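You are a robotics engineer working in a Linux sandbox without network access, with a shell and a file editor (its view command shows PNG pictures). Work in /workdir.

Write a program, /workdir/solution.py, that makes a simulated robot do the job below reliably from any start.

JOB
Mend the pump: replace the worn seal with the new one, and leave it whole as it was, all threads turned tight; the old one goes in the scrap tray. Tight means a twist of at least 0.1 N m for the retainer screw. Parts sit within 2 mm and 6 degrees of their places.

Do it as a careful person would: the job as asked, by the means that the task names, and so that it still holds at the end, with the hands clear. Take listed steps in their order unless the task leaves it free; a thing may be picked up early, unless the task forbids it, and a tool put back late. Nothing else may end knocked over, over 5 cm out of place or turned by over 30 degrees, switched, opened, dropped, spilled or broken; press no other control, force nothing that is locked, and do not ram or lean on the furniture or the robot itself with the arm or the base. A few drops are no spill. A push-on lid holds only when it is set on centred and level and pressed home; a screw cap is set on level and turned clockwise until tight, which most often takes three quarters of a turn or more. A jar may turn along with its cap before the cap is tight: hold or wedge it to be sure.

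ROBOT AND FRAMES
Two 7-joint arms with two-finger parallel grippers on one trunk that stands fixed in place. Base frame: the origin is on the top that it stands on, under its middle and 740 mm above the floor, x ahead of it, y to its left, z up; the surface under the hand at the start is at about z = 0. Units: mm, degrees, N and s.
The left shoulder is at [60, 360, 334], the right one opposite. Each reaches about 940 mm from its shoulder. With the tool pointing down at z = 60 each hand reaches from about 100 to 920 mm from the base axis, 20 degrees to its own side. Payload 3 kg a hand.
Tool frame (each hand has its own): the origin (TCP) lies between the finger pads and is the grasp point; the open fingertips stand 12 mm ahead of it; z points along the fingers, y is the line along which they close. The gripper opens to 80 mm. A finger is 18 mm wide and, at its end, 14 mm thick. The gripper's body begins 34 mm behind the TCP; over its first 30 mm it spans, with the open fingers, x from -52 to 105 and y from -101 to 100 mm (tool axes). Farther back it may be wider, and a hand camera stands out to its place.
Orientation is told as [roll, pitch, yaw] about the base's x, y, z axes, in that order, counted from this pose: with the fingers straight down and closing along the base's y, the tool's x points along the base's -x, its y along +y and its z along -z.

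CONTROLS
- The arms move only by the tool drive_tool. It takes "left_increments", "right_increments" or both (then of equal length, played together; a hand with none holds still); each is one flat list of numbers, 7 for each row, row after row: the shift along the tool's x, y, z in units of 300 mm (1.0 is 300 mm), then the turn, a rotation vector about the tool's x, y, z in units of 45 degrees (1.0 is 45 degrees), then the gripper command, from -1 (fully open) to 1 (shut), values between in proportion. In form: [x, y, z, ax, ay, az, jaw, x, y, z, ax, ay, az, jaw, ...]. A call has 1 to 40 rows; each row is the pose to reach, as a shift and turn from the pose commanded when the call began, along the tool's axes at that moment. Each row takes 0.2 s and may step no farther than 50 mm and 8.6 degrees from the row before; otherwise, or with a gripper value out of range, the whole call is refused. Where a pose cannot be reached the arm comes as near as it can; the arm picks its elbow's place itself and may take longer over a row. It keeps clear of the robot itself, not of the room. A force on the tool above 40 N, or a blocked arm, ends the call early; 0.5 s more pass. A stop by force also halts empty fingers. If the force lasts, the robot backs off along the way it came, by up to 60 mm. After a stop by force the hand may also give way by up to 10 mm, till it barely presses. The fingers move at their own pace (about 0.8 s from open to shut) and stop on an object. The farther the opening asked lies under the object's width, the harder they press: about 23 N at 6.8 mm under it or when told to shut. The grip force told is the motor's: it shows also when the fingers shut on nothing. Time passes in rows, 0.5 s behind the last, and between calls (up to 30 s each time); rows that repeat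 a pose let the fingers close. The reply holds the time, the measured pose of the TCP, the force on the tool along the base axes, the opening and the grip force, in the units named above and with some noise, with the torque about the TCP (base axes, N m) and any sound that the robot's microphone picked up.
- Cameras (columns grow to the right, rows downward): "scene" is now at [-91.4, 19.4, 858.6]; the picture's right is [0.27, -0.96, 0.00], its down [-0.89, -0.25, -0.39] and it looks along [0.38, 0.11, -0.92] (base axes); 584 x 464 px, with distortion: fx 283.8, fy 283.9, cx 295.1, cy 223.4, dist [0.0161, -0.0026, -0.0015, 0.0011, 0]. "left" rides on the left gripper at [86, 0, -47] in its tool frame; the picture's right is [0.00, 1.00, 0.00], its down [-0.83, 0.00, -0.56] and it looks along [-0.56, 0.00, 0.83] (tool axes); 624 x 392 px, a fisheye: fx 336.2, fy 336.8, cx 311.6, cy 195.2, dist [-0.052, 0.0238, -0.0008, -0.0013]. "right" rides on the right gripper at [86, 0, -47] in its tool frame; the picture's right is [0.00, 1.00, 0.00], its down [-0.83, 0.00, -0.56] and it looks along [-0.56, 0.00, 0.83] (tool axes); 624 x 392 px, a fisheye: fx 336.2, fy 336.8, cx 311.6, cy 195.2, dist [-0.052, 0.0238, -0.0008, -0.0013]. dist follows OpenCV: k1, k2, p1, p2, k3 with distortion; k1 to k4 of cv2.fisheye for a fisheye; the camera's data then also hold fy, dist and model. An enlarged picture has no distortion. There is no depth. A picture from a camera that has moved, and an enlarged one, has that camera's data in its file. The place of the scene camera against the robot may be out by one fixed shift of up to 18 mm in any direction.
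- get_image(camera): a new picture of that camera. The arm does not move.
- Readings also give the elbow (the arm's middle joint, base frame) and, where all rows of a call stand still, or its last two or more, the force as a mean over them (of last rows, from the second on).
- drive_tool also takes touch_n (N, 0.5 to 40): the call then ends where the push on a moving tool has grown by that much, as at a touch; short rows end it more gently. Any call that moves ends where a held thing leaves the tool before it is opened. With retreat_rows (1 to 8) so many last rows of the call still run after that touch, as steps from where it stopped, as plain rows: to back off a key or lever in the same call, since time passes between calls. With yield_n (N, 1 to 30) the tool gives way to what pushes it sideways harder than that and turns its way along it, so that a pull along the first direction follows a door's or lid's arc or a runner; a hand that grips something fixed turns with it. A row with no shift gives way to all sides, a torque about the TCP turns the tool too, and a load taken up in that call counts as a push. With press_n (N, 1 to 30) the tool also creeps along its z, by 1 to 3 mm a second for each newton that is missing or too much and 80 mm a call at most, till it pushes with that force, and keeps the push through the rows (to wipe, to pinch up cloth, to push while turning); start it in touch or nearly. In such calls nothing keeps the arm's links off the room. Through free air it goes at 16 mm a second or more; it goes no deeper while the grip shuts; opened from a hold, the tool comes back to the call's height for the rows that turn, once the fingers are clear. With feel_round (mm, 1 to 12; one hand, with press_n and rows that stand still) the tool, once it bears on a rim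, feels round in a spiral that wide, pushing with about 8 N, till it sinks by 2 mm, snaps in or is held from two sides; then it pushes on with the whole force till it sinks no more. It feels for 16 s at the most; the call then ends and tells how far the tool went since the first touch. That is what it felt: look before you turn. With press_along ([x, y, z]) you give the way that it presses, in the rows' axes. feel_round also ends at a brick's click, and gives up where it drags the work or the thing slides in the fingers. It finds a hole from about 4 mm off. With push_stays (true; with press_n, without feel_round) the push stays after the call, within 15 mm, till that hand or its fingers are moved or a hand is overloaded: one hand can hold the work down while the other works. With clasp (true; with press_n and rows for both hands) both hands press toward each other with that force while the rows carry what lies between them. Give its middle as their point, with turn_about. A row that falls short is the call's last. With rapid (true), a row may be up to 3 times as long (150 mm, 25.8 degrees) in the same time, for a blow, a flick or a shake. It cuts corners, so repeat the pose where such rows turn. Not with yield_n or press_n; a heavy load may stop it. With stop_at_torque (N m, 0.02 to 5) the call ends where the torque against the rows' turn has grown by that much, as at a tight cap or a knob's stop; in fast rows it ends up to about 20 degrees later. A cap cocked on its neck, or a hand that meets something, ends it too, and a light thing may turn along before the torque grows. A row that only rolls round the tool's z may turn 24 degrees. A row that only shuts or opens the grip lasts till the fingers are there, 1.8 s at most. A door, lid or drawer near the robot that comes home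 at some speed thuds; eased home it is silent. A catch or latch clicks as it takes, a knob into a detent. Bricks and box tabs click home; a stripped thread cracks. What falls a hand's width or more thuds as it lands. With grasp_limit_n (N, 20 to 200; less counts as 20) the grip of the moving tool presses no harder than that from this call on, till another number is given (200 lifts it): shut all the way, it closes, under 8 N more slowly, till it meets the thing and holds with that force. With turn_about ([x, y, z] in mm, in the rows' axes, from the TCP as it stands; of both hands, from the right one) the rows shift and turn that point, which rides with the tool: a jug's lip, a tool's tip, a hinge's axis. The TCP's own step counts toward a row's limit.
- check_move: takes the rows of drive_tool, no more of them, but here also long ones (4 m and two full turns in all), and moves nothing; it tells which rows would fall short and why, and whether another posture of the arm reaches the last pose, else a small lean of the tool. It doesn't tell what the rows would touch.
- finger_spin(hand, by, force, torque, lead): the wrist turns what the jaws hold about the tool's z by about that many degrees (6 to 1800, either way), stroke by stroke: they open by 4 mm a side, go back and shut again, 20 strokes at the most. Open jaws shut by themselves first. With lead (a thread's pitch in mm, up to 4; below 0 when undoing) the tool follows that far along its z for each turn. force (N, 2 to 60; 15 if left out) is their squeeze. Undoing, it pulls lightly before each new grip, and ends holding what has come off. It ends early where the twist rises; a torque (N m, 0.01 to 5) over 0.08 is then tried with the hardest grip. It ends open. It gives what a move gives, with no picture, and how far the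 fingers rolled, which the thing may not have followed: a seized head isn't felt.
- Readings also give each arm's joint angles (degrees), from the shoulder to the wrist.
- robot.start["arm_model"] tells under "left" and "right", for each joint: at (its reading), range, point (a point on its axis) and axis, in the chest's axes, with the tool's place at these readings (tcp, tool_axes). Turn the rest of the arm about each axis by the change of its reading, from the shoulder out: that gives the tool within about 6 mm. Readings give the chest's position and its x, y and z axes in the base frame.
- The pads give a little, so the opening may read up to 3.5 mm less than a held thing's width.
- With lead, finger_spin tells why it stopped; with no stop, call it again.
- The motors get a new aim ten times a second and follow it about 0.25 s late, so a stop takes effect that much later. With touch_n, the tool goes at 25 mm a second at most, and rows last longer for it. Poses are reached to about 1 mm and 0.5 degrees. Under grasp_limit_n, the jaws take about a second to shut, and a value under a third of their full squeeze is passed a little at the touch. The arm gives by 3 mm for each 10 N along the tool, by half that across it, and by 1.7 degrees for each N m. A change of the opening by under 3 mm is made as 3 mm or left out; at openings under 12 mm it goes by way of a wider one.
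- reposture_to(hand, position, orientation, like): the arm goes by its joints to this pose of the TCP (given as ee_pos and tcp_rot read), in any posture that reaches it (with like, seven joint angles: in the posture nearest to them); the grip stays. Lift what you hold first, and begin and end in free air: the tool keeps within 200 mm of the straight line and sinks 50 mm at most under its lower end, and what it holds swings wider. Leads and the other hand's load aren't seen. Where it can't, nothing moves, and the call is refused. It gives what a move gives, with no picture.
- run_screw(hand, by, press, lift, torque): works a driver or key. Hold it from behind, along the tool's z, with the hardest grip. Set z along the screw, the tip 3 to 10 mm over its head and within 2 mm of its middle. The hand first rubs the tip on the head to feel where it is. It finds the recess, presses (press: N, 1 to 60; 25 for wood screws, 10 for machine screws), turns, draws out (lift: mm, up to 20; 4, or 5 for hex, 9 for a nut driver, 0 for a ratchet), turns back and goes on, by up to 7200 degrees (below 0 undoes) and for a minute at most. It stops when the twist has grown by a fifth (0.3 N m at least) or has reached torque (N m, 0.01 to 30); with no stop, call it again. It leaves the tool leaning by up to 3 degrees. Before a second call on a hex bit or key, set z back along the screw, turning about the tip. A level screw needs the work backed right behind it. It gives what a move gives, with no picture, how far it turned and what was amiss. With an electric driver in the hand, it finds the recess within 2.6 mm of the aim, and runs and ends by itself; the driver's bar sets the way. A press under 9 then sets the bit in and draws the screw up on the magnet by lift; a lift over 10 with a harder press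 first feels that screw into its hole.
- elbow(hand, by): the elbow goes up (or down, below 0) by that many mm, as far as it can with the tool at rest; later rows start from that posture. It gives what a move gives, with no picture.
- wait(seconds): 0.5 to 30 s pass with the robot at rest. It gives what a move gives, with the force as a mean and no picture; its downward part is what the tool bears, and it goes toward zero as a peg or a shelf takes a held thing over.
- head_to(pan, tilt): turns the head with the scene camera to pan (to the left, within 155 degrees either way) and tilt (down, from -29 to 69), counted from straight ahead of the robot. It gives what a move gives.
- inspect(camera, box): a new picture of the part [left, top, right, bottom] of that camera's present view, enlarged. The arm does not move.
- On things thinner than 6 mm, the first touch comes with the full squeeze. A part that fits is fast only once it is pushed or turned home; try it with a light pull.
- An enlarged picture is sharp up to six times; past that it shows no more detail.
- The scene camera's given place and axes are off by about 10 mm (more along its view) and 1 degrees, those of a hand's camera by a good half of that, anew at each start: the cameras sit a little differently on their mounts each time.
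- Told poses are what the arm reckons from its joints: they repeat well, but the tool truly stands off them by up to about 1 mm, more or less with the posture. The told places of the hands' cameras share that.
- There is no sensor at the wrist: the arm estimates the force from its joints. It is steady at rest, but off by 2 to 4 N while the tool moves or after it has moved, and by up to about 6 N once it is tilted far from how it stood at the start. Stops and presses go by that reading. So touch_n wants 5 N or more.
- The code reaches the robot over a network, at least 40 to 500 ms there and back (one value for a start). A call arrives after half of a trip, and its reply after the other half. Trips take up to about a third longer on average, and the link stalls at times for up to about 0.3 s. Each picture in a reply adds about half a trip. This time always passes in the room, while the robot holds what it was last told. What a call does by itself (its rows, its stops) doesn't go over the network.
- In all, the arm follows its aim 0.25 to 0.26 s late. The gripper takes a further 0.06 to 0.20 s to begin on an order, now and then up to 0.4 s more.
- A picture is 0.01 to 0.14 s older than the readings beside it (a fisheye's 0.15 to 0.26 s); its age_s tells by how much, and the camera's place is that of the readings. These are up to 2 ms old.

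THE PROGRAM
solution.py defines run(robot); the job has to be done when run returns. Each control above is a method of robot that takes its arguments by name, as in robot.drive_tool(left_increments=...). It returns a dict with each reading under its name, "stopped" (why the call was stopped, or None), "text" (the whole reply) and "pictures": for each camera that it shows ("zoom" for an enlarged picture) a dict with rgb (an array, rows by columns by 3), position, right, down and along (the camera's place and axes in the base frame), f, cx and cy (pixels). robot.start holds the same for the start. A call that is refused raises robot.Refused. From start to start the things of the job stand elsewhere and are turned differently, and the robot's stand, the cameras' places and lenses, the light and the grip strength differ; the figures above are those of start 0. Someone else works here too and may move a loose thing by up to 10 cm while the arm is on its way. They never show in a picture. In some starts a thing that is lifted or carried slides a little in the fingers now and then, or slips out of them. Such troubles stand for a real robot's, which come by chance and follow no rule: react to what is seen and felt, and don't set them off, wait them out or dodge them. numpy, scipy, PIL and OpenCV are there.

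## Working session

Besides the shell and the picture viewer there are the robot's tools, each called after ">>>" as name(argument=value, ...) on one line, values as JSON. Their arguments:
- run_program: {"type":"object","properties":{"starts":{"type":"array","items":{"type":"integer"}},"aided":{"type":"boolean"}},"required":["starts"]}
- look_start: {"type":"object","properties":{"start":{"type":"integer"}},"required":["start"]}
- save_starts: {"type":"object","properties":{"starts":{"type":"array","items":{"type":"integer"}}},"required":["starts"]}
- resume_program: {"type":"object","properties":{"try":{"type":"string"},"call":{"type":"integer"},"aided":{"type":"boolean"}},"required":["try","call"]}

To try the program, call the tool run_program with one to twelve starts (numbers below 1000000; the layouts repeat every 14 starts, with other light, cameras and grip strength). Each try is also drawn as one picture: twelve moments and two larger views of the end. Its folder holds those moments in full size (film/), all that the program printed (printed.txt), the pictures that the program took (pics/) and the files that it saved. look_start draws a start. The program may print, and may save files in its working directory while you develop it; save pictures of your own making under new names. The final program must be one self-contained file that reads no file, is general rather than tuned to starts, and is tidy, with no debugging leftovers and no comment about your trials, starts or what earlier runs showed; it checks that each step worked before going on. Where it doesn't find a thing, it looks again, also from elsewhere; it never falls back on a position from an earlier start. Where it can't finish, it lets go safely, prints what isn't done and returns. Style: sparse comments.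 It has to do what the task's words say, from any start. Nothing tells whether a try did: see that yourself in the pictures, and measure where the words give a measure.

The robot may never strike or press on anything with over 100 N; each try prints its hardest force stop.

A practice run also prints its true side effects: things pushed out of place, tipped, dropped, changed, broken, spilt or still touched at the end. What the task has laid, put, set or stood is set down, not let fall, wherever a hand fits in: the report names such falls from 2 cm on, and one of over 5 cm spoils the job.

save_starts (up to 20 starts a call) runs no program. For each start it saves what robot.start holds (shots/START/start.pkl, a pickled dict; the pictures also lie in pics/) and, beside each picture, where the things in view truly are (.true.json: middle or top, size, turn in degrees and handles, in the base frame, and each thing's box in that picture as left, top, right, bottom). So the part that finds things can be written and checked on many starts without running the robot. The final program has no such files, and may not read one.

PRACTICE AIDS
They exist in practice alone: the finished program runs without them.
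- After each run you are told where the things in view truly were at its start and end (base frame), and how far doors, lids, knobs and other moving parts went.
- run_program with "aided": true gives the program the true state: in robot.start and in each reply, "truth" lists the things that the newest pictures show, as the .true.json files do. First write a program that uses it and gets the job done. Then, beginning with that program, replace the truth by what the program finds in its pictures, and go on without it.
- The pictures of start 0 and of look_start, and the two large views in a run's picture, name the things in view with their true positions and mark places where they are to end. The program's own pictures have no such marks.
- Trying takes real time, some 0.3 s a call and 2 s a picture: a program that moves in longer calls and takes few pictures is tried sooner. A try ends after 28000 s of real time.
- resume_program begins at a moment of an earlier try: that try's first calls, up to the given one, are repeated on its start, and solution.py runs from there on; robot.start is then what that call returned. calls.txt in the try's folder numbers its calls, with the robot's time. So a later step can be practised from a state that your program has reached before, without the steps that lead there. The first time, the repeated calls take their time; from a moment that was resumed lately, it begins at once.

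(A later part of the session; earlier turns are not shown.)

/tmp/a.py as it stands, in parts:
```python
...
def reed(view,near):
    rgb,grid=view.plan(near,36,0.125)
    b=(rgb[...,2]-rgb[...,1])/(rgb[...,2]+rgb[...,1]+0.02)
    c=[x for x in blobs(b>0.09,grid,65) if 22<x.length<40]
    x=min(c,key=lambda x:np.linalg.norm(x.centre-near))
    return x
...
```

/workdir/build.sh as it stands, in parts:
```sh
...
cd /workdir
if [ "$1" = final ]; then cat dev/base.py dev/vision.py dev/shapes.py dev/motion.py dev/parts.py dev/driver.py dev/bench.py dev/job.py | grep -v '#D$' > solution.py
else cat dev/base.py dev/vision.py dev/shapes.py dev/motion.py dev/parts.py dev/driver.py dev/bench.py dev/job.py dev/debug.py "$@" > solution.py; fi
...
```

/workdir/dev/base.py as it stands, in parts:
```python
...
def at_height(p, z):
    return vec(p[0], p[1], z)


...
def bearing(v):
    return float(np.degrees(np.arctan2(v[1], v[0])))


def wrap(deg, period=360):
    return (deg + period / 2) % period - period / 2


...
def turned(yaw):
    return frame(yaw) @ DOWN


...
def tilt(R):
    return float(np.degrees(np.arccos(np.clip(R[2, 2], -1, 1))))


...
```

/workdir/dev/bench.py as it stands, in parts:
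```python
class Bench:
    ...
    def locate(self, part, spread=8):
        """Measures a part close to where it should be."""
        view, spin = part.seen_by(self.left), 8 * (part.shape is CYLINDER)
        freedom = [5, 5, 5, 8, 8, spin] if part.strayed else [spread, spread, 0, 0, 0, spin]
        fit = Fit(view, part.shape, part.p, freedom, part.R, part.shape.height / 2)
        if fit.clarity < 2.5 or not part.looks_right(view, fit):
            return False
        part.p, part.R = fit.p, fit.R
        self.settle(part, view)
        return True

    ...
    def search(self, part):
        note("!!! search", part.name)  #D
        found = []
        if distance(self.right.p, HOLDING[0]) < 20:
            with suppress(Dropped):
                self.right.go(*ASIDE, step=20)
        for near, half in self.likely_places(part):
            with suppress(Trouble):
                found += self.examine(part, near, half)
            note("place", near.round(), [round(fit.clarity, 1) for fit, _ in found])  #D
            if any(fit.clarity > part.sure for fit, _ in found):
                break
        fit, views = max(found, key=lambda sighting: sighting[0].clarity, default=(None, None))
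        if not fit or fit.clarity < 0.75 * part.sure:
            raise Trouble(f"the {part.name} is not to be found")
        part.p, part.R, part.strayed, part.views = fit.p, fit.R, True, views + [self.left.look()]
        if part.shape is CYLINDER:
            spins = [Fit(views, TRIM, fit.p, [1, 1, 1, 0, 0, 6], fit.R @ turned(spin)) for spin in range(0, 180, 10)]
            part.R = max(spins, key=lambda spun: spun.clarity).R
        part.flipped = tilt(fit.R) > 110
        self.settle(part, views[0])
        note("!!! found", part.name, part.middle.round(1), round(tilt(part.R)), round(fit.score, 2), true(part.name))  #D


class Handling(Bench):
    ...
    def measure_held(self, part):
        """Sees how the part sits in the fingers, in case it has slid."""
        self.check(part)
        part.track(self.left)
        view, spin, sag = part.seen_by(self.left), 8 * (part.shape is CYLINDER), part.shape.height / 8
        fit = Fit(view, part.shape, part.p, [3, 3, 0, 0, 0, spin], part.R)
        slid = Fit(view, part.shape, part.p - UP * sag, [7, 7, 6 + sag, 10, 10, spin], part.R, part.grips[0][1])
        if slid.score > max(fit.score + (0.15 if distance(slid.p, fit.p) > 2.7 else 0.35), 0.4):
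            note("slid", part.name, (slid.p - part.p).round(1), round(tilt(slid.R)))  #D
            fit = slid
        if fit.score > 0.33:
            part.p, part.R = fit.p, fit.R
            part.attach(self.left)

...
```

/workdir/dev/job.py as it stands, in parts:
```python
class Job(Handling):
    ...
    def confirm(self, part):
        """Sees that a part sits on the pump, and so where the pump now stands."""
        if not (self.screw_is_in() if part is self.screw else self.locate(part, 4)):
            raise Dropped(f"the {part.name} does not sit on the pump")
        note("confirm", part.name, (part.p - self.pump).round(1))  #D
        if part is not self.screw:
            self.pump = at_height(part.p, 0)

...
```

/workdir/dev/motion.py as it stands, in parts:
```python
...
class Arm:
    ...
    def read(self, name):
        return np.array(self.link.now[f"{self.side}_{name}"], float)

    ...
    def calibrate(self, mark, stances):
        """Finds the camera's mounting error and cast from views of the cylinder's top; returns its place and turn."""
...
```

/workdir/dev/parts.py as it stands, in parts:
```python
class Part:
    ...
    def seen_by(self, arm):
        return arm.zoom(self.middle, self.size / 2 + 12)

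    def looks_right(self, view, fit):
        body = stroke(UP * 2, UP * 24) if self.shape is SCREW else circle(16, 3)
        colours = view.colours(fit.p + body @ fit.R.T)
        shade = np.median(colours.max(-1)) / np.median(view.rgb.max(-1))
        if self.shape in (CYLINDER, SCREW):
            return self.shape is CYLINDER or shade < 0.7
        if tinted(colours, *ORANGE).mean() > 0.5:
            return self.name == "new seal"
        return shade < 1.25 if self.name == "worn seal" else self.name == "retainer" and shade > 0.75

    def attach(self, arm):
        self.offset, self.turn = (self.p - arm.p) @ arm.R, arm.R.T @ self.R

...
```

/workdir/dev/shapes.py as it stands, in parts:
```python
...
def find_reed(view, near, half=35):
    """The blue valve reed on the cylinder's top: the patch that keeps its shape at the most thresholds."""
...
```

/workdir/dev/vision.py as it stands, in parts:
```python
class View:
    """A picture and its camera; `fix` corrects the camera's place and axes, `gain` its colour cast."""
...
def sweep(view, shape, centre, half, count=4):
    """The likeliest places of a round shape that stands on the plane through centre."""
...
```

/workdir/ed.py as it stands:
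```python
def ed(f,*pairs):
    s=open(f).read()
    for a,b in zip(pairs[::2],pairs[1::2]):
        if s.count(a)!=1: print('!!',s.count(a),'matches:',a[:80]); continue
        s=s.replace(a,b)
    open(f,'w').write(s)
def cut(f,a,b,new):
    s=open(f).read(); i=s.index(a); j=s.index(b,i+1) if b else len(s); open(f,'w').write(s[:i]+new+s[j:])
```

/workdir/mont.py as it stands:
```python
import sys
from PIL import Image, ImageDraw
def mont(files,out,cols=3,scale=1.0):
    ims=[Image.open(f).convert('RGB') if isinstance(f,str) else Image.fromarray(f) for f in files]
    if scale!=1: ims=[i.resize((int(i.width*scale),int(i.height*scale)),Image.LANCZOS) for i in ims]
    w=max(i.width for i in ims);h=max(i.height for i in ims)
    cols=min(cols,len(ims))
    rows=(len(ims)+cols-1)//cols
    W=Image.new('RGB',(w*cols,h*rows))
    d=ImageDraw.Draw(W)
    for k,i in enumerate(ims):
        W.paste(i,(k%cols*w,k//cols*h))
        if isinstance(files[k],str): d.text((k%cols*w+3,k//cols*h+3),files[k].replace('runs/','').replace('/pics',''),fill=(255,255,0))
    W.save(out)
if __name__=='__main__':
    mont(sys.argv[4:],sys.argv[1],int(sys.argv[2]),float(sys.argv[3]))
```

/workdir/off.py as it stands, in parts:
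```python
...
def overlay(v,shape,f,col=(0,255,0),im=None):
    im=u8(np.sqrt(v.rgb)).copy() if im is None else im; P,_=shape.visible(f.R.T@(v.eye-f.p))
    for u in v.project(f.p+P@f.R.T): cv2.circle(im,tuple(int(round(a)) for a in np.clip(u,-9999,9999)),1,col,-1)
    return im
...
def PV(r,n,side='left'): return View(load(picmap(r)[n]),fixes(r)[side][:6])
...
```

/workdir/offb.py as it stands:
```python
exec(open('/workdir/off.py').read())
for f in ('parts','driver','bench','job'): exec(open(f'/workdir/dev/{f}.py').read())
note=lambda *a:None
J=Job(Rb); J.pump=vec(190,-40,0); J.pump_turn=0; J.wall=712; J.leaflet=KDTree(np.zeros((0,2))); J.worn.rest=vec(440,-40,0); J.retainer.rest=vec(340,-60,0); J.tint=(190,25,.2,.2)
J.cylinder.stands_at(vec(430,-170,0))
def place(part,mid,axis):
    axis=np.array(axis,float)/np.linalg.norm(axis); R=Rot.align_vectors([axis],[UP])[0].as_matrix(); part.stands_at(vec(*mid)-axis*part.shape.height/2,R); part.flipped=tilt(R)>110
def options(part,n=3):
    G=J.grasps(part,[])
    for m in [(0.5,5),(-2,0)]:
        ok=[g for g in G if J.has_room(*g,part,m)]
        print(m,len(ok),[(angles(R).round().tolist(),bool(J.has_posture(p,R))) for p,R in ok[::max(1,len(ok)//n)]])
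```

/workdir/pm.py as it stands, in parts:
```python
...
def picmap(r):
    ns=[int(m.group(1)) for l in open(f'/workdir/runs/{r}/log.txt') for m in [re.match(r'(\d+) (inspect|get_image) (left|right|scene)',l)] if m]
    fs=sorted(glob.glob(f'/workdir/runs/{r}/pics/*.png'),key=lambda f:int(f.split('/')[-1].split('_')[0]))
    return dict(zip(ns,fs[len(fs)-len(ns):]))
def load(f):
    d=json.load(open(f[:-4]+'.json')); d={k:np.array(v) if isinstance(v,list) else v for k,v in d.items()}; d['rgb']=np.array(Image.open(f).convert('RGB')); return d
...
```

>>> resume_program(try="047_start7004", call=377, aided=true)

```text
start 7004: the program ran to its end; ended at 787 s after 1 calls; force stops 0; side effects: rs cylinder is still touched; picture: runs/051_start7004/film.png
truly, at the start (base frame, mm): new seal middle [250.0, -260.0, 20.0], turned -90.0 degrees; finned cylinder middle [190.0, -40.0, 134.0], turned -90.0 degrees; cup seal leaflet middle [514.0, 377.0, 133.0], turned -100.0 degrees
truly, at the end (base frame, mm): new seal middle [189.0, -41.0, 134.0], turned -155.0 degrees; seal retainer middle [189.0, -41.0, 139.0], turned -90.0 degrees; finned cylinder middle [192.0, -45.0, 197.0], turned -101.0 degrees; retainer screw middle [190.0, -40.0, 137.0], turned 148.0 degrees; worn seal middle [254.0, 600.0, 8.0], turned 144.0 degrees; scrap tray top [250.0, 600.0, 4.0], turned -180.0 degrees; returned twin pump middle [181.0, 20.0, 120.0], turned -90.0 degrees; cross screwdriver middle [150.0, -240.0, 15.0], turned -97.0 degrees; electric cross screwdriver middle [211.0, 388.0, 159.0], turned -90.0 degrees
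{'left_ee_pos': [189.9, -41.4, 203.1], 'left_tcp_rot': [-0.2, 0.1, 119.4], 'left_contact_force': [2.0, 0.4, -0.5], 'left_ft_torque': [-0.07, 0.18, -0.02], 'left_finger_gap': 55.8, 'left_grasp_force': 36.2, 'left_joint angles': [71.1, -9.4, 1.0, 150.8, 0.0, 38.5, -168.5], 'left_elbow': [68.2, 331.3, 658.9], "left joints allow a turn about the tool's z of": [40.0, -290.0]}
{'name': 'new seal', 'centre': [189.0, -41.0, 134.0], 'size': [43.0, 43.0, 8.0], 'yaw': -155.0, 'tilt': 0, 'foot_top_z': [130.0, 138.0]}
{'name': 'seal retainer', 'centre': [189.0, -41.0, 139.0], 'size': [39.0, 39.0, 15.0], 'yaw': -90.0, 'tilt': 0, 'foot_top_z': [131.0, 146.0]}
{'name': 'finned cylinder', 'centre': [192.0, -45.0, 197.0], 'size': [57.0, 86.0, 48.0], 'yaw': -101.0, 'tilt': 0, 'foot_top_z': [173.0, 221.0]}
{'name': 'returned twin pump', 'centre': [181.0, 20.0, 120.0], 'size': [188.0, 106.0, 215.0], 'yaw': -90.0, 'tilt': 0, 'foot_top_z': [12.0, 227.0]}
```

```bash
cd /workdir && cat pm.py | head -30; ls runs/047_start7004/pics | grep png | head -24 | tr '\n' ' '; cat > recal.py <<'E'
# recal(run) -> {'left':x9,'right':x9}: calibration replayed from a run's saved pictures
import glob, json
def recal(r):
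    zs=sorted(glob.glob(f'/workdir/runs/{r}/pics/*_zoom.png'))
    pics=[load(f) for f in zs[:16]]
    hand=[p for p in pics if p['position'][2]<600]
    out={}; mark=vec(190,-40,158.4)
    sc=[p for p in pics if p['position'][2]>600][-1]
    for c in ([190,-40],[190,-90],[140,-90]):
        b=find_reed(View(sc),vec(*c,158.4))
        if b: mark=b.centre; break
    it=iter(hand); z=mark[2]
    for side,st in (('right',RIGHT_SIGHTINGS),('left',LEFT_SIGHTINGS)):
        a=Arm(link,side); a.go=lambda *x,**k:None; a.zoom=lambda p,r,a=a:View(next(it),a.fix,a.gain)
        top,_=a.calibrate(at_height(mark,z),st); mark=top; out[side]=np.r_[a.fix,top]
    return out
E
python3 - <<'E'
exec(open('offb.py').read()); exec(open('recal.py').read())
np.set_printoptions(precision=3)
F=recal('047_start7004'); print({k:v.round(3).tolist() for k,v in F.items()})
E
```

```text
import sys,glob,re,json,numpy as np
from PIL import Image
from mont import mont
def picmap(r):
    ns=[int(m.group(1)) for l in open(f'/workdir/runs/{r}/log.txt') for m in [re.match(r'(\d+) (inspect|get_image) (left|right|scene)',l)] if m]
    fs=sorted(glob.glob(f'/workdir/runs/{r}/pics/*.png'),key=lambda f:int(f.split('/')[-1].split('_')[0]))
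    return dict(zip(ns,fs[len(fs)-len(ns):]))
def load(f):
    d=json.load(open(f[:-4]+'.json')); d={k:np.array(v) if isinstance(v,list) else v for k,v in d.items()}; d['rgb']=np.array(Image.open(f).convert('RGB')); return d
if __name__=='__main__':
    fs=[]
    for a in sys.argv[3:]:
        r,ns=a.split(':'); m=picmap(r); fs+=[m[int(n)][9:] for n in ns.split(',')]
    mont(fs,'pics/m.png',int(sys.argv[1]),float(sys.argv[2]))
000_left.png 000_right.png 000_scene.png 001_zoom.png 006_zoom.png 008_zoom.png 011_zoom.png 013_zoom.png 016_zoom.png 025_zoom.png 028_zoom.png 030_zoom.png 033_zoom.png 035_zoom.png 038_left.png 040_left.png 048_zoom.png 051_zoom.png 066_zoom.png 079_right.png 080_zoom.png 085_zoom.png 098_zoom.png 100_zoom.png {'right': [5.396, 1.711, 4.37, 0.138, -0.673, 0.248, 188.879, -41.142, 158.02], 'left': [-0.182, -2.681, -3.918, -0.526, -0.224, -0.274, 189.152, -40.195, 158.176]}
```

```bash
cd /workdir && python3 - <<'E'
exec(open('offb.py').read())
np.set_printoptions(precision=1)
fix=np.array([-0.182, -2.681, -3.918, -0.526, -0.224, -0.274])
d='runs/047_start7004/pics/'
ims=[]
v=View(load(d+'422_zoom.png'),fix)
print(v.eye)
for p in sweep(v,CYLINDER,vec(425,-170,0),80,1):
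    f=Fit(v,CYLINDER,p,[8,8,0,0,0,20],np.eye(3),24); print('bench',f.p,bearing(f.R[:,0]),f.score)
tcp=vec(189.9,-41.4,203.1)
for n in (430,439,449,459):
    v=View(load(d+f'{n}_zoom.png'),fix); print(n,v.eye,bearing(v.axes[0]))
v=View(load(d+'430_zoom.png'),fix)
p=tcp-UP*31; R=turned(-0.6)
for name,f in (('fit',Fit(v,CYLINDER,p,[3,3,0,0,0,8],R)),('slid',Fit(v,CYLINDER,p-UP*6,[7,7,12,10,10,8],R,22)),('wide',Fit(v,CYLINDER,p-UP*6,[7,7,12,10,10,20],R,22)),('wide flat',Fit(v,CYLINDER,p,[8,8,0,0,0,25],R,22))):
    print(name,f.p,round(tilt(f.R),1),round(bearing(f.R[:,0]),1),round(f.score,2)); ims.append(overlay(v,CYLINDER,f))
mont(ims,'pics/m.png',4,0.62)
E
grep -h "slid" runs/04[4-5]*/log.txt runs/03*/log.txt | head -30
```

```text
[ 473.1 -248.5  126.1]
bench [ 428.  -182.8    0. ] -10.49230175656642 0.7448411715890589
430 [ 233.1 -119.9  254.2] -150.8334706329257
439 [ 230.4 -117.3  253.8] -151.3124903571927
449 [ 231.5 -115.   253.4] -149.9072175574062
459 [ 233.  -115.5  253.2] -149.91336939919222
fit [190.9 -44.4 172.1] 0.0 0.9 0.48
slid [191.7 -44.9 173.3] 0.8 -0.8 0.51
wide [191.3 -45.2 173.3] 0.3 -0.7 0.52
wide flat [190.9 -44.5 172.1] 0.0 1.0 0.48
   >>278 slid cylinder [ 0.1  1.1 -1.4] 0
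   >>173 slid retainer [ 0.6 -0.7  0.8] 0
   >>171 slid new seal [ 0.1  0.3 -1.6] 0
   >>187 slid retainer [-0.8  0.5 -1.2] 1
   >>291 slid cylinder [-0.7  0.4 -1. ] 1
   >>183 slid retainer [ 0.7  1.1 -1.1] 1
   >>285 slid cylinder [ 0.8  1.  -1. ] 1
   >>158 slid new seal [-0.1  1.4 -0.9] 0
   >>305 slid retainer [-0.2 -0.8  0.8] 91
   >>248 slid retainer [-1.5 -0.  -1.1] 1
   >>351 slid cylinder [-1.9  0.1 -1. ] 1
   >>200 slid retainer [-0.   1.6 -1. ] 0
   >>302 slid cylinder [ 0.6  1.4 -0.9] 0
   >>240 slid new seal [-0.2 -1.4  2. ] 1
   >>175 slid retainer [ 0.2 -0.9  2.2] 92
   >>346 slid retainer [ 0.3 -2.8  1.8] 94
   >>332 slid retainer [ 0.3 -0.6  1.1] 1
   >>341 slid retainer [-0.4 -3.9  2.4] 86
   >>773 slid cylinder [-0.5  0.7 -1.5] 0
```

View /workdir/pics/m.png

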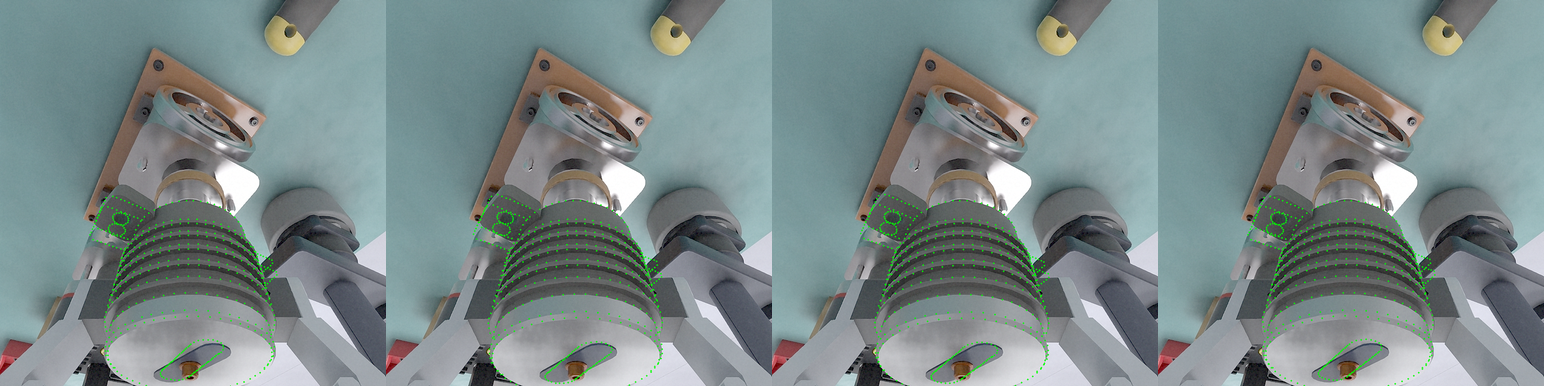

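```bash
cd /workdir && python3 - <<'E'
exec(open('offb.py').read())
import time
np.set_printoptions(precision=1)
def spin(v,p,R):
    fits=[Fit(v,TRIM,p,[1,1,1,0,0,6],R@turned(s)) for s in range(-90,90,10)]
    fs=sorted(fits,key=lambda f:-f.clarity); b=fs[0]
    other=next(f for f in fs if abs(wrap(bearing(f.R[:,0])-bearing(b.R[:,0]),180))>12)
    return b,other
fix=np.array([-0.182, -2.681, -3.918, -0.526, -0.224, -0.274])
v=View(load('runs/047_start7004/pics/430_zoom.png'),fix)
t=time.time(); b,o=spin(v,vec(190.9,-44.4,172.1),np.eye(3)); print(bearing(b.R[:,0]),b.clarity,o.clarity,time.time()-t)
for r in sorted(glob.glob('runs/045_*'))[:12]:
    r=r[5:]; F=pickle.load(open(f'runs/{r}/fits.pkl','rb')); L_=open(f'runs/{r}/log.txt').read().split('\n')
    seen=set(); out=[]
    for f in F:
        if f['shape']!='CYLINDER' or f['n'] in seen or tilt(f['fR'])>10: continue
        seen.add(f['n']); n=f['n']
        if n not in picmap(r): continue
        ty=None;cur=0
        for l in L_:
            m=re.match(r'(\d+) ',l)
            if m: cur=int(m.group(1))
            if cur>n: break
            m=re.search(r'finned cylinde \(\[.*?\], (\S+),',l)
            if m: ty=float(m.group(1))+90
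        b,o=spin(PV(r,n),f['fp'],f['fR'])
        out.append(f"z{f['fp'][2]:.0f} {wrap(bearing(f['fR'][:,0])-ty,180):.1f}/{wrap(bearing(b.R[:,0])-ty,180):.1f} ({b.clarity:.1f},{o.clarity:.1f})")
    print(r[9:],' | '.join(out))
E
```

```text
-11.112919099322571 6.399751339013858 0.34577705533720604 1.6566181182861328
180 z111 -0.3/-0.3 (6.9,-0.5) | z111 -0.1/-0.2 (6.7,-0.7) | z1 -0.4/-0.2 (8.7,-0.2) | z1 -0.3/-0.2 (8.5,-0.1) | z172 0.6/-0.1 (5.3,1.2) | z111 -0.1/-0.1 (6.7,-0.6)
181 z111 0.3/0.3 (6.3,-0.7) | z111 0.4/0.4 (6.6,-0.4) | z1 0.8/0.8 (8.7,-0.3) | z1 0.7/0.8 (8.7,-0.2) | z171 0.9/0.4 (6.3,1.0) | z111 -0.1/-0.1 (6.7,-0.5)
182 z110 0.0/0.3 (6.7,-0.7) | z110 -0.0/0.1 (6.8,-0.6) | z110 -0.4/0.1 (6.2,-0.7) | z0 0.2/0.4 (8.3,-0.3) | z0 0.1/0.4 (8.5,-0.3) | z5 15.6/16.8 (-1.2,-1.6) | z0 0.3/0.5 (8.7,-0.1) | z172 0.1/-0.1 (6.2,0.6) | z110 -0.3/-0.0 (6.6,-0.6)
183 z110 0.2/0.3 (6.5,-0.4) | z110 0.1/0.4 (6.7,-0.2) | z0 0.6/0.8 (8.5,-0.2) | z0 0.6/0.8 (8.3,-0.1) | z172 -2.0/0.4 (5.3,0.8) | z110 0.5/0.6 (6.4,-0.4)
184 z111 0.0/0.2 (7.1,-0.5) | z111 0.1/0.2 (7.1,-0.7) | z1 -0.1/-0.1 (8.8,-0.4) | z1 -0.2/-0.1 (8.6,-0.3) | z174 0.6/0.6 (6.8,1.1) | z111 0.5/0.6 (7.0,-0.7)
185 z110 -0.2/0.0 (6.4,-0.5) | z110 0.0/-0.1 (6.4,-0.4) | z0 0.3/0.3 (8.4,-0.1) | z0 0.2/0.4 (8.4,-0.1) | z172 0.2/0.2 (5.8,1.2) | z110 0.1/0.5 (6.6,-0.5)
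186 z110 0.2/-0.0 (6.7,-0.2) | z110 -0.1/0.0 (6.6,-0.3) | z111 -0.6/-0.6 (6.6,-0.4) | z0 0.3/0.2 (8.1,-0.4) | z0 0.3/0.2 (8.1,0.0) | z172 -0.0/0.0 (5.5,0.8) | z110 0.0/-0.1 (6.2,-0.4)
187 z112 0.1/0.3 (6.4,-0.7) | z112 -0.1/0.2 (6.4,-0.5) | z2 -0.3/-0.3 (8.3,-0.3) | z2 -0.4/-0.3 (8.4,-0.2) | z175 0.4/0.2 (6.3,0.9) | z112 -0.1/0.2 (6.3,-0.6)
188 z111 0.3/0.2 (6.5,-0.4) | z111 0.1/0.1 (6.7,-0.2) | z1 0.3/0.3 (8.6,-0.3) | z1 0.4/0.3 (8.6,-0.3) | z173 0.0/-0.6 (6.4,0.9) | z111 -0.2/-0.4 (6.6,-0.2)
189 z112 0.2/0.1 (6.6,-0.3) | z112 -0.1/0.2 (6.6,-0.4) | z2 -0.1/-0.1 (8.1,-0.5) | z2 -0.1/-0.1 (7.9,-0.1) | z173 0.4/-0.1 (5.9,0.6) | z112 -1.0/-0.4 (6.5,-0.3)
193 z111 -0.1/-0.3 (6.0,-0.5) | z111 -0.0/-0.3 (5.8,-0.5) | z1 0.0/0.1 (8.0,-0.2) | z1 -0.0/-0.1 (7.9,-0.2) | z173 0.2/-0.3 (6.5,1.2) | z111 0.2/0.6 (6.1,-0.5)
194 z110 -0.1/0.1 (6.7,-0.7) | z110 -0.0/0.0 (6.9,-0.6) | z0 -0.3/-0.0 (8.8,-0.2) | z0 -0.3/-0.0 (8.7,-0.2) | z172 0.3/0.3 (5.6,1.1) | z110 0.2/0.3 (6.7,-0.5)
```

```bash
cd /workdir && python3 - <<'E'
from ed import *
ed('dev/parts.py','''    def looks_right(self''','''    def spun(self, views, fit):
        """A fit's axes, with the cylinder's turn about its own axis read from its ears and reed."""
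        spins = range(-90, 90, 10) if self.shape is CYLINDER else ()
        fits = [Fit(views, TRIM, fit.p, [1, 1, 1, 0, 0, 6], fit.R @ turned(spin)) for spin in spins]
        return max((spun for spun in fits if spun.clarity > 0), key=lambda spun: spun.clarity, default=fit).R

    def looks_right(self''')
ed('dev/bench.py','''        view, spin = part.seen_by(self.left), 8 * (part.shape is CYLINDER)
        freedom = [5, 5, 5, 8, 8, spin] if part.strayed else [spread, spread, 0, 0, 0, spin]
        fit = Fit(view, part.shape, part.p, freedom, part.R, part.shape.height / 2)
''','''        view, freedom = part.seen_by(self.left), vec(5, 5, 5, 8, 8) if part.strayed else vec(spread, spread)
        fit = Fit(view, part.shape, part.p, freedom, part.R, part.shape.height / 2)
        if not part.strayed:
            fit = Fit(view, part.shape, fit.p, freedom, part.spun(view, fit))
''','''        if part.shape is CYLINDER:
            spins = [Fit(views, TRIM, fit.p, [1, 1, 1, 0, 0, 6], fit.R @ turned(spin)) for spin in range(0, 180, 10)]
            part.R = max(spins, key=lambda spun: spun.clarity).R
''','','''part.p, part.R, part.strayed, part.views = fit.p, fit.R, True,''','''part.p, part.R, part.strayed, part.views = fit.p, part.spun(views, fit), True,''',
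'''        view, spin, sag = part.seen_by(self.left), 8 * (part.shape is CYLINDER), part.shape.height / 8
        fit = Fit(view, part.shape, part.p, [3, 3, 0, 0, 0, spin], part.R)
        slid = Fit(view, part.shape, part.p - UP * sag, [7, 7, 6 + sag, 10, 10, spin], part.R, part.grips[0][1])
''','''        view, sag = part.seen_by(self.left), part.shape.height / 8
        fit = Fit(view, part.shape, part.p, [3, 3], part.R)
        slid = Fit(view, part.shape, part.p - UP * sag, [7, 7, 6 + sag, 10, 10], part.R, part.grips[0][1])
''','''            part.p, part.R = fit.p, fit.R
            part.attach(self.left)''','''            part.p, part.R = fit.p, part.spun(view, fit)
            part.attach(self.left)''')
ed('dev/bench.py','vec(5, 5, 5, 8, 8) if part.strayed else vec(spread, spread)','[5, 5, 5, 8, 8] if part.strayed else [spread, spread]')
ed('dev/job.py','self.locate(part, 4)','self.locate(part, 2.5)')
E
for r in 047_start7003 047_start7007 040_start152; do echo $r; grep -n get_image runs/$r/calls.txt | head -12 | cut -d: -f2 | tr '\n' ';'; echo; done; sed -n 140,165p runs/047_start7007/calls.txt | tr '\n' ';'
```

```text
047_start7003
28 51.2 s get_image;30 54.7 s get_image;59 118.4 s get_image;213 403.5 s get_image;215 406.2 s get_image;222 419.6 s get_image;229 429.2 s get_image;233 435.6 s get_image;235 438.3 s get_image;247 463.5 s get_image;298 561.2 s get_image;326 638.4 s get_image;
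047_start7007
28 48.3 s get_image;30 51.7 s get_image;60 114.6 s get_image;126 241.4 s get_image;128 243.9 s get_image;135 256.2 s get_image;142 264.8 s get_image;146 271.0 s get_image;148 273.6 s get_image;158 295.4 s get_image;261 499.6 s get_image;
040_start152
30 48.5 s get_image;32 51.6 s get_image;60 107.9 s get_image;137 244.8 s get_image;144 257.4 s get_image;154 270.6 s get_image;156 272.5 s get_image;158 275.0 s get_image;169 297.6 s get_image;235 430.0 s get_image;255 471.6 s get_image;280 538.4 s get_image;
140 260.5 s drive_tool;141 260.8 s inspect;142 264.8 s get_image;143 266.5 s drive_tool;144 269.4 s drive_tool;145 270.7 s drive_tool;146 271.0 s get_image;147 273.3 s drive_tool;148 273.6 s get_image;149 276.1 s drive_tool;150 282.1 s drive_tool;151 284.9 s drive_tool;152 286.9 s reposture_to;153 288.8 s drive_tool;154 289.0 s inspect;155 291.3 s drive_tool;156 294.0 s drive_tool;157 295.2 s drive_tool;158 295.4 s get_image;159 295.8 s inspect;160 296.4 s check_move;161 299.4 s drive_tool;162 299.6 s inspect;163 301.1 s drive_tool;164 303.8 s drive_tool;165 304.9 s drive_tool;
```

```bash
cd /workdir && sed -n 122,136p runs/047_start7007/calls.txt | tr '\n' ';'; echo; sed -n 212,223p runs/047_start7003/calls.txt | tr '\n' ';'; echo; sed -n 130,146p runs/040_start152/calls.txt | tr '\n' ';'; python3 - <<'E'
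import glob
from mont import mont
fs=[]
for r in ('047_start7007','047_start7003','040_start152'):
    g=sorted(glob.glob(f'runs/{r}/pics/*_left.png'))
    fs+=g[3:6]
mont(fs,'pics/m.png',3,0.85)
E
cat > solution.py <<E
def run(robot):
    s=robot.start
    print(s['text'][:900])
    o=robot.get_image(camera='left')
    for t in o['truth']:
        if any(w in t['name'] for w in ('worn','tray')): print({k:v for k,v in t.items() if k!='box'})
E
```

```text
122 234.4 s drive_tool;123 237.8 s drive_tool;124 239.9 s reposture_to;125 241.1 s drive_tool;126 241.4 s get_image;127 243.7 s drive_tool;128 243.9 s get_image;129 245.5 s drive_tool;130 247.5 s drive_tool;131 250.2 s drive_tool;132 251.9 s drive_tool;133 254.8 s drive_tool;134 255.9 s drive_tool;135 256.2 s get_image;136 256.7 s check_move;
212 403.2 s drive_tool;213 403.5 s get_image;214 405.9 s drive_tool;215 406.2 s get_image;216 408.4 s drive_tool;217 410.6 s drive_tool;218 413.4 s drive_tool;219 415.2 s drive_tool;220 418.1 s drive_tool;221 419.3 s drive_tool;222 419.6 s get_image;223 420.2 s check_move;
130 230.1 s drive_tool;131 232.2 s drive_tool;132 233.1 s reposture_to;133 238.4 s drive_tool;134 241.6 s drive_tool;135 243.6 s reposture_to;136 244.6 s drive_tool;137 244.8 s get_image;138 247.0 s drive_tool;139 248.7 s drive_tool;140 251.3 s drive_tool;141 253.3 s drive_tool;142 256.2 s drive_tool;143 257.3 s drive_tool;144 257.4 s get_image;145 257.8 s check_move;146 259.2 s drive_tool;
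```

View /workdir/pics/m.png

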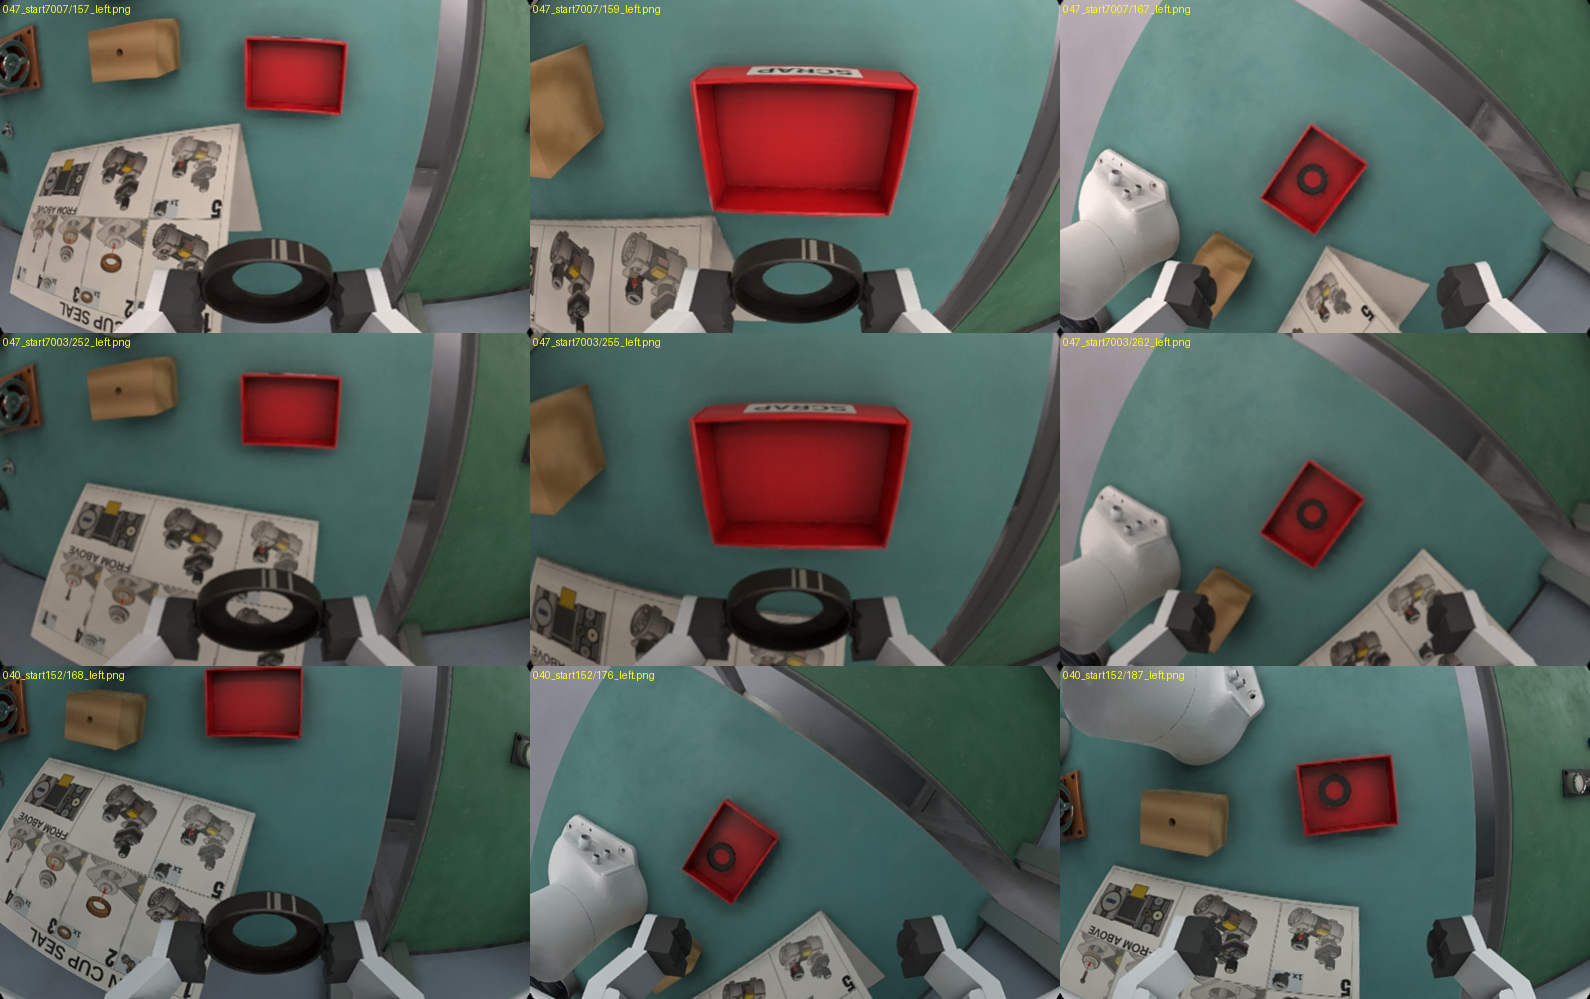

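>>> resume_program(try="047_start7007", call=129, aided=true)

```text
start 7007: the program ran to its end; ended at 246 s after 1 calls; force stops 0; side effects: rs block power is still touched; picture: runs/052_start7007/film.png
truly, at the start (base frame, mm): new seal middle [250.0, -260.0, 20.0], turned -90.0 degrees; finned cylinder middle [190.0, -40.0, 134.0], turned -90.0 degrees; scrap tray top [250.0, 600.0, 4.0], turned -180.0 degrees; cup seal leaflet middle [454.0, 336.0, 133.0], turned -80.0 degrees; electric cross screwdriver middle [211.0, 390.0, 159.0], turned -90.0 degrees; way bar (green end pushed in: it drives in; red: o middle [216.0, 390.0, 108.0], slid to -5.0 (shut -5.0, open 5.0)
truly, at the end (base frame, mm): new seal middle [250.0, -260.0, 20.0], turned -90.0 degrees; seal retainer middle [341.0, -60.0, 8.0], turned -90.0 degrees; finned cylinder middle [431.0, -170.0, 24.0], turned -90.0 degrees; retainer screw middle [340.0, -59.0, 13.0], turned 71.0 degrees; worn seal middle [250.0, 598.0, 8.0], turned 148.0 degrees; scrap tray top [250.0, 600.0, 4.0], turned -180.0 degrees; electric cross screwdriver middle [556.0, -273.0, 341.0], turned 126.0 degrees; scrap tray middle [250.0, 600.0, 15.0], turned -90.0 degrees; way bar (green end pushed in: it drives in; red: o middle [548.0, -279.0, 292.0], slid to -5.0 (shut -5.0, open 5.0); electric cross screwdriver shaft middle [547.0, -279.0, 238.0], turned to 5922.9 degrees (shut 0.0, open 360.0); tool block middle [210.0, 390.0, 35.0], turned -90.0 degrees; cup seal leaflet middle [454.0, 336.0, 133.0], turned -80.0 degrees
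truly, parts that move: way bar (green end pushed in: it drives in; red: o slides from -5 (shut) to 5 (open) mm: -5 at the start, -5 to -5 on the way, -5 at the end; electric cross screwdriver shaft turns from 0 (shut) to 360 (open) degrees: -0 at the start, -0 to 5922.9 on the way, 5922.9 at the end
clock: 245.5
left_ee_pos: [251.3, 600.9, 80.9]
left_tcp_rot: [-2.3, 1.8, 0.0]
left_contact_force: [1.5, 1.3, -0.7]
left_ft_torque: [-0.17, 0.14, -0.03]
left_finger_gap: 39.3
left_grasp_force: 0.1
left_joint angles: [-47.5, -1.7, -4.2, 170.2, -0.3, 14.3, -51.3]
left_elbow: [105.1, 418.2, 651.9]
right_ee_pos: [560.4, -270.1, 380.2]
right_tcp_rot: [0.0, 0.0, 35.0]
right_contact_force: [-0.5, -0.2, -2.5]
right_ft_torque: [0.07, 0.04, -0.18]
right_finger_gap: 42.0
right_grasp_force: 25.1
right_joint angles: [13.2, -8.7, -2.8, 121.3, -0.5, 67.4, -24.5]
right_elbow: [94.1, -355.9, 659.0]
left joints allow a turn about the tool's z of: [160.0, -170.0]
chest position: [0.2, 0.0, 334.2]
chest axes: [[1.0, 0.0001, -0.0001], [-0.0001, 1.0, -0.0001], [0.0001, 0.0001, 1.0]]
head pan, tilt: [17.6, 66.0]
heard: thud
stopped in row 4 (left hand): the held thing left the tool; the commanded pose is now th
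{'name': 'worn seal', 'centre': [250.0, 598.0, 8.0], 'size': [43.0, 43.0, 8.0], 'yaw': 148.0, 'tilt': 0, 'foot_top_z': [4.0, 12.0]}
{'name': 'scrap tray', 'top': [250.0, 600.0, 4.0], 'size': [78.0, 108.0], 'yaw': -180.0}
{'name': 'scrap tray', 'centre': [250.0, 600.0, 15.0], 'size': [120.0, 90.0, 30.0], 'yaw': -90.0, 'tilt': 0, 'foot_top_z': [0.0, 30.0]}
```

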